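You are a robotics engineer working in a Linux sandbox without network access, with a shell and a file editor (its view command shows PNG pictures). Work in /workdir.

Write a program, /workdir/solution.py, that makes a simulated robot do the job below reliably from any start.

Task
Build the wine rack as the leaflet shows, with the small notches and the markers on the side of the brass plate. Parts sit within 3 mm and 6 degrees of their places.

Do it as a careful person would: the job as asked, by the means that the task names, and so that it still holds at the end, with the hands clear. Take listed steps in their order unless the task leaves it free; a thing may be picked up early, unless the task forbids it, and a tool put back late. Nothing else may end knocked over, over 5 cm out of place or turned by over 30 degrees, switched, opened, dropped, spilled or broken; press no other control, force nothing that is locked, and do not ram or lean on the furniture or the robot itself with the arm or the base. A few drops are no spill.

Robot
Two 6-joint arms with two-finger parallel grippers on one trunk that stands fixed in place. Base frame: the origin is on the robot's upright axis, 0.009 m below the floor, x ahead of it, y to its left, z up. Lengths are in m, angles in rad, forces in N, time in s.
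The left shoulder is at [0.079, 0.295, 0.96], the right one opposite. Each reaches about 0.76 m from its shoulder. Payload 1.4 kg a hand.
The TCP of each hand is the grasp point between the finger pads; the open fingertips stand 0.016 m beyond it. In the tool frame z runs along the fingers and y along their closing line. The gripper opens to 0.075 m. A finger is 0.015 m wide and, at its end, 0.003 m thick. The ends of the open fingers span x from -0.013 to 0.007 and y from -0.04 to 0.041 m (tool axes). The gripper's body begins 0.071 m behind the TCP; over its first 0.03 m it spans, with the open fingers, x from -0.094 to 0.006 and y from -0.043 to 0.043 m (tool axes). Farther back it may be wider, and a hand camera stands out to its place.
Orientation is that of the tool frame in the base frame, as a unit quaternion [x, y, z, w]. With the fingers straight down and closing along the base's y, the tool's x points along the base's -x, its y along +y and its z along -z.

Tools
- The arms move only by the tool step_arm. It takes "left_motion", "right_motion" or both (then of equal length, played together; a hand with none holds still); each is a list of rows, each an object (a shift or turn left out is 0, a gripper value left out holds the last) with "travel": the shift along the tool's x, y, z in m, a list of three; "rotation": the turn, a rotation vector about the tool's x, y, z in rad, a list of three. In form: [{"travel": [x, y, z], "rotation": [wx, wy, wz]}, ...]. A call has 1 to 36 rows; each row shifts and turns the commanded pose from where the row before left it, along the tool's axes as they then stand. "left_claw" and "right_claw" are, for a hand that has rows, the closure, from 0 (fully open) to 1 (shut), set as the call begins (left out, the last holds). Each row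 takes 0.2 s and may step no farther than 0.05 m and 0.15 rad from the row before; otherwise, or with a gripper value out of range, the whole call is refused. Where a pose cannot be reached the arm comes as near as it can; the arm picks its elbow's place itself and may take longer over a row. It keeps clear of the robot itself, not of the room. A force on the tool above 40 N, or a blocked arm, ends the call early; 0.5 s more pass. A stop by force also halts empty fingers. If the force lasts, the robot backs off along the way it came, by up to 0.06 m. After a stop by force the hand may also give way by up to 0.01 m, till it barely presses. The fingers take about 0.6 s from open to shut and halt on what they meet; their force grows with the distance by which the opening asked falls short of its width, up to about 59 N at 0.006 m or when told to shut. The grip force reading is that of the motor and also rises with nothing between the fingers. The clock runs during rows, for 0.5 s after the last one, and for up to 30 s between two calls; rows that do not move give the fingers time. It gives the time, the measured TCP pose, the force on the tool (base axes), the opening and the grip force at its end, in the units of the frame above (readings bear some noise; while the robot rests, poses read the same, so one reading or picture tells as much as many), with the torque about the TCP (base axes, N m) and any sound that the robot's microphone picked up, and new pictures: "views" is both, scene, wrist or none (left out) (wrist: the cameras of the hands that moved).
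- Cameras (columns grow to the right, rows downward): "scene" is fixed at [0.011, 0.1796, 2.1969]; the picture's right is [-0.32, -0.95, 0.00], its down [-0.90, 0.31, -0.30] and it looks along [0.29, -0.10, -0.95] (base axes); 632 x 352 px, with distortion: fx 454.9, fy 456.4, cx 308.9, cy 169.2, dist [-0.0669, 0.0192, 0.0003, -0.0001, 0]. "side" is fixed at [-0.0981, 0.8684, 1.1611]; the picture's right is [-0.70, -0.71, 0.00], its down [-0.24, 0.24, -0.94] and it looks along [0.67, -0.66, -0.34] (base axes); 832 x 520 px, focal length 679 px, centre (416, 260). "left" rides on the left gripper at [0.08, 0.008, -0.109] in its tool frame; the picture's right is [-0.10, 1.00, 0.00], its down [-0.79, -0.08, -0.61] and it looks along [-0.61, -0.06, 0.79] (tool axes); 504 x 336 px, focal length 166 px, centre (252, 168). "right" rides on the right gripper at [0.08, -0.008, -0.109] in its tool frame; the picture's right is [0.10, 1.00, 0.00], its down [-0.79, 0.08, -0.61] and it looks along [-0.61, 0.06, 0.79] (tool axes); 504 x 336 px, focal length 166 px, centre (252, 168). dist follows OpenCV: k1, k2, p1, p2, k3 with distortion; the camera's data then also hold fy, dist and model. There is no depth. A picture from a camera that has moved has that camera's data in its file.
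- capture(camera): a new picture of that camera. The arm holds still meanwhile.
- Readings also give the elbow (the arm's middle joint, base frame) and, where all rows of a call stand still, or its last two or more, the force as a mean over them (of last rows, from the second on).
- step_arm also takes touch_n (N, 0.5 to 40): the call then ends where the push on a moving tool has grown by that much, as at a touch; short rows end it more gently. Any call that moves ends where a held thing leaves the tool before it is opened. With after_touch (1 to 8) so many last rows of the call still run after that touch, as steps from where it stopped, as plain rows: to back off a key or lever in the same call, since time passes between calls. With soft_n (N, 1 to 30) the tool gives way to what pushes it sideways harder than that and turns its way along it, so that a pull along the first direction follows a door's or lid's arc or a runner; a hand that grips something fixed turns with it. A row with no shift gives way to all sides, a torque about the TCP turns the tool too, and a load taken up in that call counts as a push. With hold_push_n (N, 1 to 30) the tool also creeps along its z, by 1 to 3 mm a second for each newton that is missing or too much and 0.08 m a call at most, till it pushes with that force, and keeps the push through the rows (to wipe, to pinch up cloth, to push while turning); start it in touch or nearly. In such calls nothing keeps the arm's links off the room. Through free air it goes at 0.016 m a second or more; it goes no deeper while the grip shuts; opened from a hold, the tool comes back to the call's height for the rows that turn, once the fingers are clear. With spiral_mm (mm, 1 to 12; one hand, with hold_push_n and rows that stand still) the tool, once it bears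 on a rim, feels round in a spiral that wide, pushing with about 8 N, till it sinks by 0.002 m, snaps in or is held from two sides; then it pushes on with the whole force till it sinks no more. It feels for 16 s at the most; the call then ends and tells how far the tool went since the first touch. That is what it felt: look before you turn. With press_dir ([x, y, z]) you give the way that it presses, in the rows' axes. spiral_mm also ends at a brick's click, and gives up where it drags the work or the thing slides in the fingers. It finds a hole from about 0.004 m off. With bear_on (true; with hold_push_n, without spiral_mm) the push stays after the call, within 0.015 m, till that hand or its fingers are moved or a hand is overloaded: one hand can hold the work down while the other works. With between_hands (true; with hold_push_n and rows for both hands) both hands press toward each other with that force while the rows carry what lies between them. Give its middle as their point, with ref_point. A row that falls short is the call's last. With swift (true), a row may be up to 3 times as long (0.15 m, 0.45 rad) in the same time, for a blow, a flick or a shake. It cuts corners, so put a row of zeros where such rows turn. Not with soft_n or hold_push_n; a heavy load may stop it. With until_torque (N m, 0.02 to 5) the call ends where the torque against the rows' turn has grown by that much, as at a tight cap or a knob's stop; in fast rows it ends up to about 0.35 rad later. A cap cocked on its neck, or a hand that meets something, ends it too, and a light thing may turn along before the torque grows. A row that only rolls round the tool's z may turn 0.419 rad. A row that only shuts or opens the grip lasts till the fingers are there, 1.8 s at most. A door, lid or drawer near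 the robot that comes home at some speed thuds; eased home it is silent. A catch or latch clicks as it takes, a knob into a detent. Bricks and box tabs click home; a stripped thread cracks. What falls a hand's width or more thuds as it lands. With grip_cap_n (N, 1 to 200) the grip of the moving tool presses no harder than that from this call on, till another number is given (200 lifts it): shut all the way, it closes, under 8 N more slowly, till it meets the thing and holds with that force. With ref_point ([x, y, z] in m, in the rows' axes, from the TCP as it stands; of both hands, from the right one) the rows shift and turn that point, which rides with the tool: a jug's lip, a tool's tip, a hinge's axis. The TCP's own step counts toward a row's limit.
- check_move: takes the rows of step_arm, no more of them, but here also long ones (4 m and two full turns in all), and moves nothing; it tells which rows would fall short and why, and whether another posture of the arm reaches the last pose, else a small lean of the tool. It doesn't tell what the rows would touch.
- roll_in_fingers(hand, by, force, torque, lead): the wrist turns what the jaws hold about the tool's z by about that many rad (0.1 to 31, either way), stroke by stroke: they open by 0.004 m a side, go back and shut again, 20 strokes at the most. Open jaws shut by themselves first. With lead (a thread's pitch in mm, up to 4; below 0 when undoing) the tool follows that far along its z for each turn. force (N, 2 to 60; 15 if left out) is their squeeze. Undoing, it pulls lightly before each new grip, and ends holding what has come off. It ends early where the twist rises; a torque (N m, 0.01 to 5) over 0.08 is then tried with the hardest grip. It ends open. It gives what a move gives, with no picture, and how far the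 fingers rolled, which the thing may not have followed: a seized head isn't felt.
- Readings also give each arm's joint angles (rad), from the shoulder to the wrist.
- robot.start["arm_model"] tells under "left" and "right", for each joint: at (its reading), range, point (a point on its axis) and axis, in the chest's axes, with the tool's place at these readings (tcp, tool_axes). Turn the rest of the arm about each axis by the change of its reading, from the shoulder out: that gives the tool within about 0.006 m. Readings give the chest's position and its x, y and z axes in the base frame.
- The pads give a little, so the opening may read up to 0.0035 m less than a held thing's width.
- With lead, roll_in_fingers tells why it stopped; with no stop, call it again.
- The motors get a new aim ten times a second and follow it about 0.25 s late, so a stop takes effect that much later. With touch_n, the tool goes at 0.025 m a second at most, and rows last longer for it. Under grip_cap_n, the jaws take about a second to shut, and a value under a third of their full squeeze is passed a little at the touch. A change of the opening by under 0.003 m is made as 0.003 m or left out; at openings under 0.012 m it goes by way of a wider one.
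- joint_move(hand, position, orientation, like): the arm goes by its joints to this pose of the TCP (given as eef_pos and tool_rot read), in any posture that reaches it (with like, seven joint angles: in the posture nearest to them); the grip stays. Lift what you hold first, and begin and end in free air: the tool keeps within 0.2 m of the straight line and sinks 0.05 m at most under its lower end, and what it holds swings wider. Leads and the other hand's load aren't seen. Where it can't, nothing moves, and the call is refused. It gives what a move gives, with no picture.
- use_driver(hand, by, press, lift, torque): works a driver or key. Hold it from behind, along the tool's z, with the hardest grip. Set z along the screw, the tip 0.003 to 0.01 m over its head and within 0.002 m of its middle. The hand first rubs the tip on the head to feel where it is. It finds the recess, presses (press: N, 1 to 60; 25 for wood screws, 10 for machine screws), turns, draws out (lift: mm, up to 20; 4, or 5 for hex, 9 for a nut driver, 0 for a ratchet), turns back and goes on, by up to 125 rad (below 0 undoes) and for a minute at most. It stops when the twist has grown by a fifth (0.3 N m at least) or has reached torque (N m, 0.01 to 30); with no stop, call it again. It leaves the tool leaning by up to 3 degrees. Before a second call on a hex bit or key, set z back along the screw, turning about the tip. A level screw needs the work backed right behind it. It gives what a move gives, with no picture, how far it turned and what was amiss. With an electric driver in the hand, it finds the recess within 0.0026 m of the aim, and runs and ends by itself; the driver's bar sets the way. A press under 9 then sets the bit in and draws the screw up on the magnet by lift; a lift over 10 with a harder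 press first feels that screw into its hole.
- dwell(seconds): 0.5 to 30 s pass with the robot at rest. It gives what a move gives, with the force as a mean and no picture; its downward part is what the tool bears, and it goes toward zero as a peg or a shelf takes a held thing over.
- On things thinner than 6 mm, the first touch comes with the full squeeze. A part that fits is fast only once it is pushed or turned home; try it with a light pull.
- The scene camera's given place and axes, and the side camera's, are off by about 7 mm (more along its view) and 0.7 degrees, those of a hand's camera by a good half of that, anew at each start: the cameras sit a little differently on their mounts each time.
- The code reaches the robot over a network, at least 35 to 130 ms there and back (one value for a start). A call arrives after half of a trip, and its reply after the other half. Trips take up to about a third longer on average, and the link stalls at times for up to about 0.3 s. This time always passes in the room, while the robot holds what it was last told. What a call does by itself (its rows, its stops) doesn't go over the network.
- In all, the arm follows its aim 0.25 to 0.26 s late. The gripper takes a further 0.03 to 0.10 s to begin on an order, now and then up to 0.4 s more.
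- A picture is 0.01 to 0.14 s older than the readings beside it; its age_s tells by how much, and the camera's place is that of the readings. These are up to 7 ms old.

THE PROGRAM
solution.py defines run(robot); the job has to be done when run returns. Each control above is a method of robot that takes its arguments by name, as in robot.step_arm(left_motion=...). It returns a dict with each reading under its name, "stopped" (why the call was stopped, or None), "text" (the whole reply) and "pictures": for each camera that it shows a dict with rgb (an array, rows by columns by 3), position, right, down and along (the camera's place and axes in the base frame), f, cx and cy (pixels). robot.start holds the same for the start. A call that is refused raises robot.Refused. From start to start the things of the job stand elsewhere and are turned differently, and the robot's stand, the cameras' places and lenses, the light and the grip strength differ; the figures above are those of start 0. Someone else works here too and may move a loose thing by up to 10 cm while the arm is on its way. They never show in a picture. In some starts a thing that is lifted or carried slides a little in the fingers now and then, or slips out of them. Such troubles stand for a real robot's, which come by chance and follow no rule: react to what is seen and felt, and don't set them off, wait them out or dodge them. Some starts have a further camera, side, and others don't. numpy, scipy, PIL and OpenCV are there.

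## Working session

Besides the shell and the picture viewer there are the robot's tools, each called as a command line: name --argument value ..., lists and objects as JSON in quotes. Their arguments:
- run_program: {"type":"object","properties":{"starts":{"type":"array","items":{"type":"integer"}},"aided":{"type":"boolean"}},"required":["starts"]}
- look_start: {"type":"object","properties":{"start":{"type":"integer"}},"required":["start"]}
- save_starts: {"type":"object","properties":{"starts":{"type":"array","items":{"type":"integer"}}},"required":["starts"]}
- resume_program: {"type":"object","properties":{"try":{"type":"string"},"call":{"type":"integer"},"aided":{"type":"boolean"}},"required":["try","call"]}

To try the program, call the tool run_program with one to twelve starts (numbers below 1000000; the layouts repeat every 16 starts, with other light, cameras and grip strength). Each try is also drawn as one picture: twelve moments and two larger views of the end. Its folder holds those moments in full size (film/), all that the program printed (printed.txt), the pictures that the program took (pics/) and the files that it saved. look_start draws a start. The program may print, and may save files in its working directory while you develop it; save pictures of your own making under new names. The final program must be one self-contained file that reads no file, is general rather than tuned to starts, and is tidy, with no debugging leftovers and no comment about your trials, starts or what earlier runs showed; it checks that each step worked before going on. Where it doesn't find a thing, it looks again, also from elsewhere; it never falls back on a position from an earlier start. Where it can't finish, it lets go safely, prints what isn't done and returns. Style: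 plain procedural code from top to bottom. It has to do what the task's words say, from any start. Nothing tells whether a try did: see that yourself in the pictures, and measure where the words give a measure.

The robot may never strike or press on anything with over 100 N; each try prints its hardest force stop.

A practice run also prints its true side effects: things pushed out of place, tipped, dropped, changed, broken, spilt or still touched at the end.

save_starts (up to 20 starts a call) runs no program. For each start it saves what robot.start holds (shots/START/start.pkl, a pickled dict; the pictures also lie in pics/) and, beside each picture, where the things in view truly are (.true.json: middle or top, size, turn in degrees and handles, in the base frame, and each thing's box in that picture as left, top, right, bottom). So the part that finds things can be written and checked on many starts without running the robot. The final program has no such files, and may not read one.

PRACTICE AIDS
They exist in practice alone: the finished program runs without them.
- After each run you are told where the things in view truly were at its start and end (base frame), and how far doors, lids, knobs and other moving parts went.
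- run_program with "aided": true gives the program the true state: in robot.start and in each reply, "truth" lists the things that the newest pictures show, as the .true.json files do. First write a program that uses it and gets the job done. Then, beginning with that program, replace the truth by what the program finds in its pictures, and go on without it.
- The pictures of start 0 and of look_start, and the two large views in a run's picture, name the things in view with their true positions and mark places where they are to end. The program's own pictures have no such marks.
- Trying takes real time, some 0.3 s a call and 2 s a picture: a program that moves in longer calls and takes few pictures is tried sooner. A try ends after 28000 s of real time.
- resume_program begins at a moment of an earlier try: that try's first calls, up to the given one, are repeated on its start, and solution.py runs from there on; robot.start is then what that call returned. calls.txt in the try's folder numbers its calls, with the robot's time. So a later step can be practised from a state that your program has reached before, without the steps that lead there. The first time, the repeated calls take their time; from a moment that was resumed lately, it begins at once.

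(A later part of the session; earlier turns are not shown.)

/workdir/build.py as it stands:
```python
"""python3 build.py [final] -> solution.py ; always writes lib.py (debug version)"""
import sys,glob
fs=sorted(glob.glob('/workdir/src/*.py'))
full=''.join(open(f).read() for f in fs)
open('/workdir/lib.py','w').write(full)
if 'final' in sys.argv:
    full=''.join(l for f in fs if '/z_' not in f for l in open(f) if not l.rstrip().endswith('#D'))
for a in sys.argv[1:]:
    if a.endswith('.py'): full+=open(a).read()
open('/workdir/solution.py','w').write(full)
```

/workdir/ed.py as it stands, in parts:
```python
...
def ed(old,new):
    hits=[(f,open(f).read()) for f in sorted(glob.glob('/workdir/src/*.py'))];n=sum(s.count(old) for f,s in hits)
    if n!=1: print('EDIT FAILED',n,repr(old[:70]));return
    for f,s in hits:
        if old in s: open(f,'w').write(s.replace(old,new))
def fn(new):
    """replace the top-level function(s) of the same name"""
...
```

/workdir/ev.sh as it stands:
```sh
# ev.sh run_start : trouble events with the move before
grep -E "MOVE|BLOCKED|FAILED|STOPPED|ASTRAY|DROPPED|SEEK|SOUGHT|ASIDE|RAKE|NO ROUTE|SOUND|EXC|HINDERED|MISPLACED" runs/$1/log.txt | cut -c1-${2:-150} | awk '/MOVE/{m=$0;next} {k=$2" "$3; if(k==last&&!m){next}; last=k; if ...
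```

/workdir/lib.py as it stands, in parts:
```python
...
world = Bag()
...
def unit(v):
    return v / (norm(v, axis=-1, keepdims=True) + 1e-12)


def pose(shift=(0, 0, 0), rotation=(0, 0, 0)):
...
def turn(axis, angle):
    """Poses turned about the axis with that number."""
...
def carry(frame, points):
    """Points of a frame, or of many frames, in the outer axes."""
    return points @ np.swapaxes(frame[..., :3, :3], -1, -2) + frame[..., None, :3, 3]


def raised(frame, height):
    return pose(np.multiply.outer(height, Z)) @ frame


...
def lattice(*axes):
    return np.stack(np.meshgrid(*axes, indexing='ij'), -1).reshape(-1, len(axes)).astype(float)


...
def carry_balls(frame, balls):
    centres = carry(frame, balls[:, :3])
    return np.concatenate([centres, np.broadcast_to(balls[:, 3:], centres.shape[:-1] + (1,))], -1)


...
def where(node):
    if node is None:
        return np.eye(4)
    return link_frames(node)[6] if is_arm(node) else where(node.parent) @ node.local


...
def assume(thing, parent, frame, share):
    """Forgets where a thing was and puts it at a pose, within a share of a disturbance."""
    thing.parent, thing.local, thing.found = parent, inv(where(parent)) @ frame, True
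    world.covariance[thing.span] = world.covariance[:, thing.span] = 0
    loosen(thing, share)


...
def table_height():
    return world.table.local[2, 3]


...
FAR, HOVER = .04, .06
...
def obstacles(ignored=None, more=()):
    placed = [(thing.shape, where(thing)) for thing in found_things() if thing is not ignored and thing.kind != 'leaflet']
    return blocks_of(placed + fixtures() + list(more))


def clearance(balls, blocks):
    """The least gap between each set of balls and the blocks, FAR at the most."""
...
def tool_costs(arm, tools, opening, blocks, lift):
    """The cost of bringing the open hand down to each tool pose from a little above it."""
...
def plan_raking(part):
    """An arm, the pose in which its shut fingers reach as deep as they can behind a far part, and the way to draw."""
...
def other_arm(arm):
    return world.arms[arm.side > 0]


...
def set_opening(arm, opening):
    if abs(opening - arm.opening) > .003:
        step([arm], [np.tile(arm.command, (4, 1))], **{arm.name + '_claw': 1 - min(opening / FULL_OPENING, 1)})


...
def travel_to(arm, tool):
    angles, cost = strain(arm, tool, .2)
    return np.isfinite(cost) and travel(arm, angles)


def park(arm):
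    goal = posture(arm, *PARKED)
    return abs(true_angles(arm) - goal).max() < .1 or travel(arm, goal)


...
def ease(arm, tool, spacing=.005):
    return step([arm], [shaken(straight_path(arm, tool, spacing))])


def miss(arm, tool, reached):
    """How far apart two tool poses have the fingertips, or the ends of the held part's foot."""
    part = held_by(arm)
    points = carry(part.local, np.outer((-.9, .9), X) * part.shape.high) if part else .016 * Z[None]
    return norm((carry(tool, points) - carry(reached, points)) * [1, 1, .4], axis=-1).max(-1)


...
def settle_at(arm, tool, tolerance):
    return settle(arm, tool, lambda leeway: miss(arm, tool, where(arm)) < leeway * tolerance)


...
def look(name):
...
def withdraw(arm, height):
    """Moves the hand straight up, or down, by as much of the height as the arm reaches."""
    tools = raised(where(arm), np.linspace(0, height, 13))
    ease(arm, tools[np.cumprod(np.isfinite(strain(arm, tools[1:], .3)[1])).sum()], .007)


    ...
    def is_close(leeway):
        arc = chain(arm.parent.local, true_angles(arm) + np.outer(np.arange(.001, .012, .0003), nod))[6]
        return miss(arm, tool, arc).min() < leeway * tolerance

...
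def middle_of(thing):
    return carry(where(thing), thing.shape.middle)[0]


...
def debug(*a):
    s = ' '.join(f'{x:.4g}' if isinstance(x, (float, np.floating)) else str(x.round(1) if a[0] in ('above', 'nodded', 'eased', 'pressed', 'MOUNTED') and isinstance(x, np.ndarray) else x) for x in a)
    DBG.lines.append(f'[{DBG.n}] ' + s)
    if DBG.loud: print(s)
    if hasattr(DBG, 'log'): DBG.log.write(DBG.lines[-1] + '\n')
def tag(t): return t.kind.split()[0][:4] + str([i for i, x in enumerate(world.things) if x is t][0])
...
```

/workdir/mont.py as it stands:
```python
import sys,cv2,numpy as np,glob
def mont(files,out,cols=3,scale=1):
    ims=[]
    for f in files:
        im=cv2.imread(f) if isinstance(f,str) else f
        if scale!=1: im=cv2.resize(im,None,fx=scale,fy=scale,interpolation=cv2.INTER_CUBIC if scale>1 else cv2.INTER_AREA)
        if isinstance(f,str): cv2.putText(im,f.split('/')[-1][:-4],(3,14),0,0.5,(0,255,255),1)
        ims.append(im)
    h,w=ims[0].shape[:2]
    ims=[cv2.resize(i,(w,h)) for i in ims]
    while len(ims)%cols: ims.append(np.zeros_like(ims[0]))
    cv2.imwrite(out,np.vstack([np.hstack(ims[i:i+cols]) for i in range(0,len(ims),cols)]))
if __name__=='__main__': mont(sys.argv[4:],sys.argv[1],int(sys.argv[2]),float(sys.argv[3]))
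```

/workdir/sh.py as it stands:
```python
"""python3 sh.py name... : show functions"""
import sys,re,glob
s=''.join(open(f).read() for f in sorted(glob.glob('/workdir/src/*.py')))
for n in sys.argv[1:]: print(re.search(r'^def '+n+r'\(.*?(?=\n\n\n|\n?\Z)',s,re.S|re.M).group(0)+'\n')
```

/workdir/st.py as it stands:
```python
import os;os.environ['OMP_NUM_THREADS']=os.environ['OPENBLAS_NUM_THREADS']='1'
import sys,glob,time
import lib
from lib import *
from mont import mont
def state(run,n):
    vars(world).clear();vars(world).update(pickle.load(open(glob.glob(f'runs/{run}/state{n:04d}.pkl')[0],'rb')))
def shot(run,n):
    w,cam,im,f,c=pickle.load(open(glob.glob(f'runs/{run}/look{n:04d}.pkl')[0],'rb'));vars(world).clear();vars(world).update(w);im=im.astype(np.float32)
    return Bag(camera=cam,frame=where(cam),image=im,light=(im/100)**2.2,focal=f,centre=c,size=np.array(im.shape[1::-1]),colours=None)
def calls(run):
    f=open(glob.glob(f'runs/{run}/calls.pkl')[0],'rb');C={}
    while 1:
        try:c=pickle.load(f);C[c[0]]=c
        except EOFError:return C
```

View /workdir/runs/024_start62/film.png

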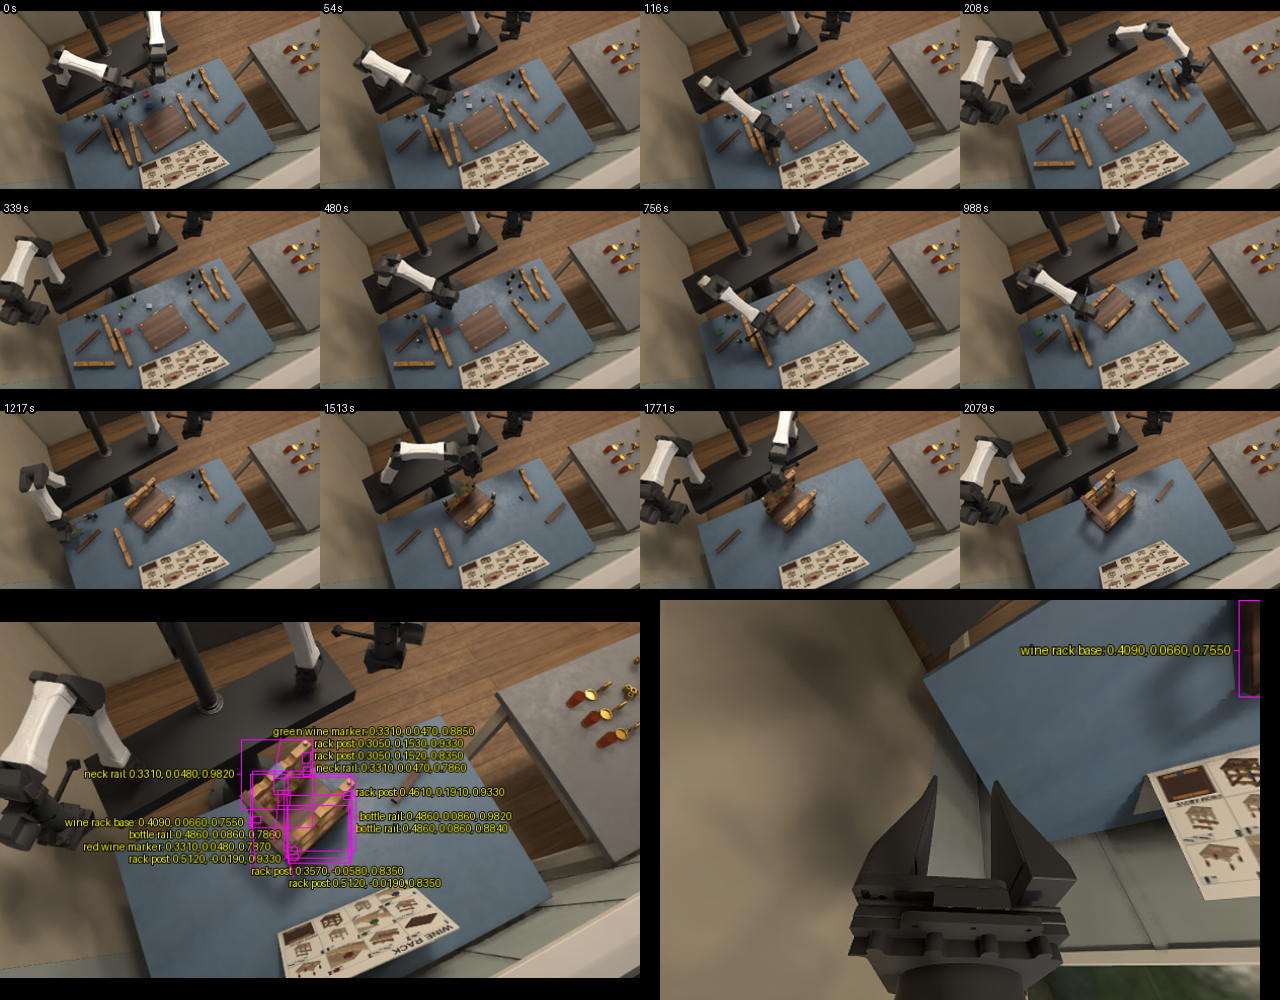

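```bash
cd /workdir && cat > e1.py <<'E'
from ed import *
fn('''def plan_raking(part):
    """An arm, and the poses in which its shut fingers reach behind a far part and draw it in, straightening up as they go."""
    options, frame, shape, pulls = [], where(part), part.shape, np.arange(0, .26, .01)
    ways = lattice(np.linspace(-.8, .8, 5), np.arange(.02, .051, .005), np.arange(5) * .003, range(30, 67, 3), range(-90, 91, 45))

    def tools_for(arm, shares, beyond, rises, tilts, rolls):
        spots = carry(frame, shape.middle + np.outer(shares * shape.high[0], X))
        bearings = turn(2, np.arctan2(*(spots - arm.shoulder[:3, 3]).T[1::-1]))
        tips = np.c_[(spots + beyond[:, None] * bearings[:, :3, 0])[:, :2], table_height() + .008 + rises]
        return pose(tips) @ bearings @ turn(1, -np.radians(tilts)) @ turn(2, np.radians(rolls)) @ turn(1, np.pi) @ pose(-.016 * Z)

    for arm in world.arms:
        costs = tool_costs(arm, tools_for(arm, *ways.T), 0, obstacles(), HOVER) + abs(ways) @ [4, 0, 500, .07, 0]
        best = np.argmin(costs + part.failures * np.random.random(len(costs)))
        tools = tools_for(arm, *np.maximum(ways[best] - np.outer(pulls, [0, 1, .3, 250, 0]), [-1, -1, 0, 30, -90]).T)
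        frames = pose(np.outer(pulls, unit((arm.shoulder - tools[0])[:3, 3] * (X + Y)))) @ frame
        gaps = clearance(carry_balls(frames, shape.balls), obstacles(part))
        free = (gaps > min(gaps[0] - .004, .02)) & np.isfinite(tool_costs(arm, tools, 0, obstacles(part), HOVER))
        count = np.cumprod(free & (norm((tools - arm.shoulder)[:, :2, 3], axis=1) > .47)).sum()
        if np.isfinite(costs[best]) and count > 5:
            options.append((costs[best], arm, tools[:count], frames[count - 3]))
    return min(options, key=lambda option: option[0])[1:] if options else None


def rake_in(part):
    """Draws a part that lies too far off for a grasp toward the robot. Tells whether there was a way to."""
    plan = plan_raking(part)
    if not plan:
        return False
    arm, tools, goal = plan
    debug('RAKE', tag(part), arm.name, tools[0, :3, 2:].T.ravel(), goal[:3, 3])  #D
    planned = middle_of(part)
    park(other_arm(arm))
    set_opening(arm, 0)
    if travel_to(arm, raised(tools[0], HOVER)):
        look(arm.name)
        if not part.amiss and norm(middle_of(part) - planned) < .008:
            tools = pose(middle_of(part) - planned) @ tools
            if settle_at(arm, raised(tools[0], .003), .003) and all(ease(arm, raised(tool, -.005), .008) for tool in tools[:0:-4][::-1]):
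                assume(part, world.table, goal, 1)
            withdraw(arm, HOVER)
            part.found, part.misses = False, 2
    part.failures += .5
    return True
''')
E
python3 e1.py; python3 build.py; cat > t_rk.py <<'E'
from st import *
for run,n in(('023_start62',869),('023_start70',914),('023_start67',853)):
  for d in (0,.02,.03,.04):
    state(run,n)
    part=max([p for p in world.parts if p.kind=='top bar' and not p.slot],key=lambda p:where(p)[0,3])
    part.local=pose(d*X)@part.local
    t=time.time();p=plan_raking(part)
    if p: print(run,d,p[0].name,np.degrees(np.arccos(-p[1][[0,-1],2,2])).round(),(p[1][0]@pose(.016*Z))[:3,3]-where(part)[:3,3],len(p[1]),p[2][:3,3],round(time.time()-t,1))
    else: print(run,d,None)
for run,a,b,side in(('023_start67',785,800,'left'),('023_start64',206,213,'right'),('024_start62',877,882,'left')):
  C=calls(run)
  for n in range(a,b):
    r=C[n][4]
    if side+'_eef_pos' in r: print(run,n,C[n][1],np.array(r[side+'_eef_pos']),np.array(r[side+'_contact_force']),np.array(r[side+'_joint angles']),r['stopped'] is not None)
E
python3 t_rk.py; python3 sh.py settle straight_path; grep -n "^TREMOR\|TREMOR.*=" src/*.py
```

```text
023_start62 0 left [54. 30.] [0.038 0.013 0.017] 26 [0.502 0.448 0.739] 0.1
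023_start62 0.02 left [60. 30.] [0.033 0.011 0.02 ] 26 [0.521 0.45  0.739] 0.1
023_start62 0.03 left [60. 30.] [ 0.041 -0.027  0.02 ] 26 [0.528 0.462 0.739] 0.1
023_start62 0.04 None
023_start70 0 left [39. 30.] [0.048 0.015 0.008] 22 [0.493 0.438 0.74 ] 0.2
023_start70 0.02 left [42. 30.] [0.043 0.013 0.008] 24 [0.493 0.434 0.74 ] 0.1
023_start70 0.03 left [45. 30.] [0.043 0.013 0.011] 24 [0.503 0.435 0.74 ] 0.1
023_start70 0.04 left [48. 30.] [0.038 0.011 0.014] 25 [0.503 0.433 0.74 ] 0.1
023_start67 0 right [30. 30.] [ 0.049 -0.008  0.008] 14 [ 0.508 -0.371  0.745] 0.2
023_start67 0.02 right [30. 30.] [ 0.049 -0.008  0.008] 16 [ 0.508 -0.368  0.745] 0.2
023_start67 0.03 right [30. 30.] [ 0.049 -0.007  0.008] 17 [ 0.508 -0.367  0.745] 0.2
023_start67 0.04 right [30. 30.] [ 0.049 -0.007  0.008] 18 [ 0.508 -0.366  0.745] 0.2
023_start67 785 dwell [0.426 0.494 0.827] [ 0.  -0.3  0. ] [-0.613  0.337  0.     2.302 -0.264  1.143 -0.443] False
023_start67 787 step_arm [0.425 0.488 0.794] [1.1 1.4 0.4] [-0.604  0.445  0.     2.33  -0.384  1.141 -0.442] False
023_start67 788 dwell [0.425 0.488 0.793] [ 0.8  1.4 -0.8] [-0.604  0.445  0.     2.33  -0.384  1.143 -0.442] False
023_start67 790 step_arm [0.425 0.49  0.762] [-1.7 -0.5  4.4] [-0.607  0.564  0.     2.334 -0.503  1.143 -0.443] True
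023_start67 791 step_arm [0.425 0.49  0.823] [ 0.6 -0.7 -0.4] [-0.606  0.346  0.     2.314 -0.283  1.145 -0.442] False
023_start67 792 step_arm [0.425 0.49  0.823] [ 1.4  1.7 -1.1] [-0.606  0.346  0.     2.314 -0.283  1.147 -0.442] False
023_start67 793 dwell [0.425 0.49  0.823] [ 2.1  1.5 -0.8] [-0.606  0.346  0.     2.314 -0.283  1.147 -0.442] False
023_start67 795 step_arm [0.422 0.49  0.793] [-1.1 -0.7  0. ] [-0.606  0.442  0.     2.34  -0.394  1.15  -0.44 ] False
023_start67 796 dwell [0.422 0.49  0.793] [-1.6 -1.1 -0.1] [-0.606  0.442  0.     2.34  -0.394  1.15  -0.44 ] False
023_start67 798 step_arm [0.425 0.492 0.762] [-2.2 -0.2  3.1] [-0.611  0.567  0.     2.328 -0.503  1.141 -0.443] True
023_start67 799 step_arm [0.422 0.49  0.823] [-0.6 -0.1 -0.5] [-0.606  0.337  0.     2.328 -0.286  1.154 -0.44 ] False
023_start64 206 dwell [0.499 0.02  0.848] [1.4 1.3 1.4] [ 0.623  0.611  0.     1.871 -0.316  1.55   0.   ] False
023_start64 208 step_arm [0.494 0.017 0.809] [ 1.2 -1.  -0.1] [ 0.623  0.698  0.     1.902 -0.414  1.545 -0.01 ] False
023_start64 209 dwell [0.494 0.017 0.808] [ 0.9  0.2 -0.3] [ 0.623  0.698  0.     1.902 -0.414  1.545 -0.01 ] False
023_start64 211 step_arm [0.494 0.026 0.781] [ 1.2  0.8 -0.3] [ 0.634  0.785  0.     1.887 -0.49   1.539  0.003] True
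023_start64 212 step_arm [0.492 0.017 0.837] [ 1.1  0.6 -0.9] [ 0.628  0.618  0.     1.894 -0.318  1.555 -0.005] False
024_start62 878 step_arm [0.752 0.54  0.785] [ 2.7  0.5 -1.9] [-0.258  1.555  0.     0.456  0.127  1.642 -1.548] False
024_start62 879 step_arm [0.756 0.54  0.787] [-8.7 -2.4  2.4] [-0.255  1.587  0.     0.407  0.124  1.649 -1.55 ] False
024_start62 880 step_arm [0.755 0.541 0.782] [-7.6 -2.   1.7] [-0.255  1.574  0.     0.461  0.07   1.653 -1.564] True
024_start62 881 step_arm [0.751 0.539 0.832] [ 7.7  1.9 -1.4] [-0.255  1.417  0.     0.564  0.147  1.653 -1.557] False
def settle(arm, tool, is_close):
    """Brings the hand to a pose in free air, learning by how much the arm trails its command."""
    for attempt in range(12):
        if is_close(1 + attempt / 10):
            break
        if not ease(arm, tool) or norm((tool - where(arm))[:3, 3] * [1, 1, .4]) > max(.015 - .005 * attempt, .007):
            arm.sag = np.zeros(6)
            debug('HINDERED', attempt, miss(arm, tool, where(arm)))  #D
            return False
        debug('   settle', round(1000 * miss(arm, tool, where(arm)), 1), np.round(1000 * (arm.angles - arm.command - arm.sag)), np.round(1000 * arm.sag))  #D
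        arm.sag = np.clip(arm.sag + (arm.angles - arm.command - arm.sag) * max(1 / (1.8 + attempt), .25), -.035, .035)
    return True

def straight_path(arm, tool, spacing):
    first, last = chain(arm.shoulder, np.array([arm.command, command_for(arm, angles_for(arm.parent.local, tool)[0])]))[6]
    count = int(norm(to_six(inv(first) @ last) * np.repeat([1, .1], 3)) / spacing) + 2
    return angles_for(arm.shoulder, blend(first, last, np.linspace(0, 1, count)[1:]))[0]

src/a_core.py:94:TREMOR = np.array([.0185, .054, -.042, .034, .038, -.036])
```

```bash
cd /workdir && grep -n "settle(" src/*.py; python3 t_mark2.py 023 | cut -c1-170; cat t_mark2.py
```

```text
src/g_move.py:128:def settle(arm, tool, is_close):
src/g_move.py:143:    return settle(arm, tool, lambda leeway: miss(arm, tool, where(arm)) < leeway * tolerance)
src/h_act.py:125:    return settle(arm, chain(arm.parent.local, angles - .0065 * nod)[6], is_close)
60 red est -0.4 first nan last nan 
60 gree est -0.8 first -1.0 last -1.0 669:-1.0
61 red est -0.7 first nan last nan 
61 gree est 0.9 first 0.4 last 0.4 694:0.4
62 red est -0.5 first -1.0 last -1.0 473:-1.0
62 gree est 1.6 first nan last nan 
63 red est -0.2 first -1.0 last 0.0 449:-1.0
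63 gree est -0.7 first nan last nan 
64 red est 0.3 first nan last nan 
64 gree est 2. first 2.2 last 2.0 760:2.2
65 red est 0.1 first 0.0 last 0.0 447:0.0
65 gree est 0.8 first 0.0 last 1.0 748:0.0
67 red est -0.1 first -1.1 last -1.0 407:-1.1
67 gree est 0.8 first -0.1 last -0.1 868:0.0
68 red est -0.2 first 0.0 last -0.5 528:0.0
68 gree est 0.5 first nan last nan 
70 red est 1.1 first 0.0 last 0.0 436:0.0
70 gree est 0.5 first nan last nan 
71 red est -0. first 0.0 last 0.0 466:0.0
71 gree est -0.7 first nan last nan 
74 red est 0.5 first 1.1 last 0.4 424:1.3
74 gree est -0.4 first -0.2 last -1.3 829:0.0
75 red est -0.9 first -1.4 last -0.7 457:-1.4
75 gree est 0.2 first 0.0 last -0.4 723:0.0
from st import *
import re
for d in sorted(glob.glob(f'runs/{sys.argv[1]}*')):
    run=d[5:];C=calls(run);L=open(d+'/log.txt').read()
    for col in ('red','gree'):
        M=re.findall(r'\[(\d+)\] MOUNTED '+col+r'\d+ \[ *(\S+)',L)
        if not M: continue
        n0=int(M[-1][0]);out=[];last=None;vals=[]
        for n in range(n0-8,max(C)+1):
            t=C[n][4].get('truth') or [];m=[x for x in t if x['name'].startswith(col)];b=[x for x in t if 'base' in x['name']]
            if not(m and b): continue
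            r=[x for x in t if 'neck' in x['name'] and norm(np.array(x['centre'])-m[0]['centre'])<.02]
            if not r: continue
            y=np.radians(b[0]['yaw']);v=1000*(np.array(m[0]['centre'])-r[0]['centre'])@[np.cos(y),np.sin(y),0];vals.append(v)
            if last is None or abs(v-last)>1.45: out.append(f'{n}:{v:.1f}');last=v
        print(run[-2:],col,'est',M[-1][1],'first',round(np.mean(vals[:40]),1),'last',round(np.mean(vals[-60:]),1),' '.join(out[:8]))
numpy/_core/fromnumeric.py:3860: RuntimeWarning: Mean of empty slice.
  return _methods._mean(a, axis=axis, dtype=dtype,
numpy/_core/_methods.py:144: RuntimeWarning: invalid value encountered in scalar divide
  ret = ret.dtype.type(ret / rcount)
```

```bash
cd /workdir && python3 sh.py line_up nod_down engage push_home centre_on_rail seat mount check_mounted jolted_markers; grep -n "gree" runs/023_start64/log.txt | grep -v "doubt\|held" | cut -c1-140;  grep -n "gree" runs/023_start62/log.txt | grep -v "doubt\|held" | cut -c1-140
```

```text
def line_up(arm, tool, tolerance):
    """Holds the part a little higher, where a nod of the shoulder alone brings the tool to this pose."""
    angles = angles_for(arm.parent.local, tool)[0]
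    nod = np.eye(6)[1] / norm((tool - arm.shoulder)[:2, 3])

    def is_close(leeway):
        arc = chain(arm.parent.local, true_angles(arm) + np.outer(np.arange(.001, .012, .0003), nod))[6]
        return miss(arm, tool, arc).min() < leeway * tolerance

    return settle(arm, chain(arm.parent.local, angles - .0065 * nod)[6], is_close)

def nod_down(move, height):
    """Lowers the part by the shoulder alone, while friction keeps the other joints exactly as they are."""
    arm = move.arm
    reach = norm((where(arm) - arm.shoulder)[:2, 3])
    for surplus in (.02, .033, .046):
        if height_over_goal(move) < height + .002:
            break
        nod = (height_over_goal(move) - height) / reach + surplus + (arm.angles - arm.command - arm.sag)[1]
        if not step([arm], [arm.command + np.outer(np.linspace(.4, 1, 4), np.eye(6)[1] * nod)]):
            return False
    return True

def engage(move, attempt):
    """Lowers the held part onto its pegs or its rail, a little aside if earlier attempts were blocked."""
    arm, lead = move.arm, lead_of(move.part.kind)
    offset = turn(2, 2.4 * attempt)[:3, 0] * (.0018 if attempt > 1 else 0)
    if attempt:
        debug('BLOCKED', attempt)  #D
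        ease(arm, aim(move, lead + .006), .003)
    if not (line_up(arm, aim(move, lead), .004) and still_holds(arm) and not world.base.amiss
            and line_up(arm, pose(offset) @ aim(move, lead - .0007), .001)):
        return False
    debug('above', 1000 * to_six(inv(where(move.onto) @ move.goal) @ where(move.part)))  #D
    if not (nod_down(move, lead - .004) and press(arm, aim(move, lead - .01), 3)):
        return False
    debug('pressed', 3, 1000 * to_six(inv(where(move.onto) @ move.goal) @ where(move.part)))  #D
    return (has_sunk(move) or press(arm, aim(move, lead - .01), 7)) and still_holds(arm)

def push_home(move):
    for force in (6, 10, 15, 20):
        if height_over_goal(move) < force / 8000:
            break
        if not (press(move.arm, aim(move, -.001), force) and still_holds(move.arm) and has_sunk(move)):
            return False
        debug('pressed', force, 1000 * to_six(inv(where(move.onto) @ move.goal) @ where(move.part)))  #D
    return True

def centre_on_rail(move):
    """Nothing guides a marker along its rail, so it is seated anew, allowing for its drift, until it is central."""
    arm, drift = move.arm, 0
    for attempt in range(5):
        if attempt:
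            ease(arm, aim(move, .006), .003)
        allowance = pose(-drift * where(move.part)[:3, 0])
        if not (line_up(arm, allowance @ aim(move, 0), .004) and still_holds(arm)
                and line_up(arm, allowance @ aim(move, 0), .0009) and nod_down(move, -.003)):
            return False
        relax(arm)
        if not (still_holds(arm) and (height_over_goal(move) < .002 or push_home(move))):
            return False
        debug('nodded', 1000 * to_six(inv(where(move.onto) @ move.goal) @ where(move.part)))  #D
        off_centre = (inv(where(move.onto) @ move.goal) @ where(move.part))[0, 3]
        if abs(off_centre) < .0009 + .0002 * attempt:
            break
        drift += .7 * off_centre
    return True

def seat(move):
    for attempt in range(7):
        if not (has_sunk(move) or engage(move, attempt)):
            break
        if has_sunk(move):
            return centre_on_rail(move) if move.part.kind in MARKERS else push_home(move)
    return False

def mount(move):
    arm, part = move.arm, move.part
    if not (has_sunk(move) or lift(arm) and travel_to(arm, aim(move, approach_height(part.kind)))):
        return False
    if not still_holds(arm) or world.base.misses > 1:
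        return False
    if not seat(move):
        if part.found:
            ease(arm, aim(move, height_over_goal(move)))
            lift(arm)
        return False
    let_go(arm, world.base)
    if abs(height_over_goal(move)) < .0025:
        slide = .01 if part.kind in MARKERS else .0004
        constrain(part, where(world.base) @ move.goal, where(part), [slide, .0004, .0003, .004, .004, .004])
    else:
        debug('UNSURE', tag(part))  #D
        assume(part, world.base, raised(where(world.base) @ move.goal, max(height_over_goal(move), 0) / 2), 1)
    withdraw(arm, HOVER)
    return check_mounted(part, move.slot, [look(arm.name)], .0015 + .0003 * part.failures)

def check_mounted(part, slot, views, marker_leeway):
    """Views a part from further sides if its place is uncertain, and counts it as mounted if it sits in the slot."""
    wanted = 2 if part.kind in MARKERS or part.amiss or distance_from(slot, part) > .0015 else 0
    for side in range(4):
        if side < wanted or part.amiss:
            debug('  check', 1000 * (part.local - slot.local)[:3, 3], part.shown, part.match)  #D
            views += look_at(middle_of(part), views, .02)
    debug('MOUNTED', tag(part), 1000 * (part.local - slot.local)[:3, 3], part.match)  #D
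    leeway = min(marker_leeway if part.kind in MARKERS else 1, .0027)
    part.misses += 2 * part.amiss
    part.slot = None if part.amiss or distance_from(slot, part) > leeway else slot
    part.checked_at = due_step()
    return bool(part.slot)

def jolted_markers():
    """A marker may creep along its rail while the next step's parts are pressed on, so it is checked after that."""
    return [part for part in world.parts
            if part.kind in MARKERS and part.slot and part.checked_at < due_step() == part.slot.step + 2]

33:[36] detect green marker 0.6522 0.7333 0 [0.395 0.146 0.74  0.    0.    0.463] False
55:[36] detect green marker 0.6393 0.8302 0 [0.399 0.147 0.741 0.    0.    0.459] False
96:[104] MOVE gree19 left table 5.844 [0.45  0.63  0.742]
99:[112] grip gree19 0.03
346:[566] MOVE gree19 left slot 1.44 [0.35  0.067 0.877]
350:[578] grip gree19 0.03
380:[627] MOUNTED gree19 [ 0.5 -0.2  0.1] 0.6732
477:[760] RECHECK gree19
483:[768] MOUNTED gree19 [ 2.  -0.3  0.5] 0.8668
45:[36] detect green marker 0.5344 0.7145 0 [ 0.324 -0.075  0.74  -0.    -0.    -2.558] False
66:[36] detect green marker 0.7084 0.8145 0 [ 0.304 -0.063  0.739 -0.    -0.    -2.552] False
146:[177] MOVE gree19 right table 5.221 [ 0.31  -0.39   0.738]
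149:[186] grip gree19 0.03
330:[538] MOVE gree19 right slot 1.213 [0.328 0.051 0.873]
333:[548] grip gree19 0.03
353:[586] MOUNTED gree19 [ 0.8 -0.7 -0. ] 0.8305
415:[704] RECHECK gree19
418:[710] MOUNTED gree19 [ 1.6 -0.9  0.1] 0.8055
```

```bash
cd /workdir && cat > e1.py <<'E'
from ed import *
ed('''miss(arm, tool, where(arm)))  #D
            return False
        debug('   settle\'''','''miss(arm, tool, where(arm)))  #D
            return is_close(1.2)
        debug('   settle\'''')
E
python3 e1.py; echo '{"turns":14,"state":"/workdir/runs/023_start62/state0869.pkl"}' > cfg.json; python3 build.py
```

```text
(no output)
```

resume_program --try "023_start62" --call 869 --aided true

```text
start 62: the program ran to its end; ended at 2037 s after 63 calls; force stops 0; side effects: none; picture: runs/025_start62/film.png
truly, at the start (base frame, m): wine rack base middle [0.554, 0.073, 0.755], turned -89.0 degrees; bottle rail middle [0.545, 0.249, 0.764], turned -8.0 degrees; neck rail middle [0.543, -0.123, 0.764], turned 164.0 degrees; red wine marker middle [0.313, 0.089, 0.751], turned 80.0 degrees; rack post middle [0.453, 0.427, 0.773], turned 129.0 degrees; rack post middle [0.393, 0.372, 0.773], turned -25.0 degrees; rack post middle [0.372, 0.427, 0.773], turned -10.0 degrees; rack post middle [0.403, 0.166, 0.773], turned -36.0 degrees; bottle rail middle [0.631, 0.333, 0.764], turned 4.0 degrees; neck rail middle [0.528, -0.196, 0.764], turned -6.0 degrees; green wine marker middle [0.306, -0.066, 0.751], turned -146.0 degrees; rack post middle [0.357, -0.12, 0.773], turned 21.0 degrees; rack post middle [0.25, -0.3, 0.773], turned -79.0 degrees; rack post middle [0.306, 0.007, 0.773], turned 162.0 degrees; rack post middle [0.269, -0.258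, 0.773], turned 89.0 degrees; bottle rail middle [0.473, 0.48, 0.764], turned -9.0 degrees
truly, at the end (base frame, m): wine rack base middle [0.409, 0.066, 0.755], turned -76.0 degrees; bottle rail middle [0.486, 0.086, 0.786], turned -76.0 degrees; neck rail middle [0.331, 0.047, 0.786], turned -76.0 degrees; red wine marker middle [0.331, 0.048, 0.787], turned 103.0 degrees; rack post middle [0.461, 0.191, 0.933], turned 34.0 degrees; rack post middle [0.305, 0.152, 0.835], turned -76.0 degrees; rack post middle [0.512, -0.019, 0.933], turned -114.0 degrees; rack post middle [0.461, 0.191, 0.835], turned -52.0 degrees; bottle rail middle [0.486, 0.086, 0.884], turned -76.0 degrees; neck rail middle [0.331, 0.048, 0.982], turned 104.0 degrees; green wine marker middle [0.331, 0.047, 0.885], turned -76.0 degrees; rack post middle [0.357, -0.057, 0.835], turned 26.0 degrees; rack post middle [0.305, 0.153, 0.933], turned -99.0 degrees; rack post middle [0.512, -0.019, 0.835], turned 78.0 degrees; rack post middle [0.357, -0.057, 0.933], turned 173.0 degrees; bottle rail middle [0.486, 0.086, 0.982], turned -76.0 degrees
cfg {'turns': 14, 'state': '/workdir/runs/023_start62/state0869.pkl'} /workdir/runs/025_start62 2
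The rack is built.
```

```bash
cd /workdir && sh ev.sh 025_start62 140; python3 build.py final; cp solution.py final_v2.py; grep -n "DBG\|debug\|traceback\|tag(\|pickle\|open(" solution.py; wc solution.py; cat > unused.py <<'E'
import ast,re,builtins
s=open('solution.py').read();t=ast.parse(s)
names=[n.name for n in t.body if isinstance(n,(ast.FunctionDef,ast.ClassDef))]+[x.id for n in t.body if isinstance(n,ast.Assign) for y in n.targets for x in ast.walk(y) if isinstance(x,ast.Name)]
print('unused',[n for n in names if len(re.findall(r'\b'+n+r'\b',s))<2])
for f in t.body:
    if isinstance(f,ast.FunctionDef):
        st={x.id for x in ast.walk(f) if isinstance(x,ast.Name) and isinstance(x.ctx,ast.Store)}|{a.arg for a in ast.walk(f) if isinstance(a,ast.arg)}
        ld={x.id for x in ast.walk(f) if isinstance(x,ast.Name) and isinstance(x.ctx,ast.Load)}
        if st-ld-{'_'}: print(f.name,st-ld)
print('longest',max(map(len,s.split('\n'))))
E
python3 unused.py
```

```text
[869] RAKE top9 left [ 0.767  0.256 -0.588  0.746  0.529  0.765] [0.502 0.448 0.739]
[886] SEEK top9 False
[895] SOUGHT top9 True [ 0.503  0.449  0.739  0.     0.    -1.297]
  2123  12471 103181 solution.py
unused ['run']
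observe {'attempt'}
detect {'attempt'}
plan_move {'stop'}
put_aside {'attempt'}
look_round {'reply'}
look_at {'cost'}
seek {'attempt'}
build {'action'}
longest 137
```

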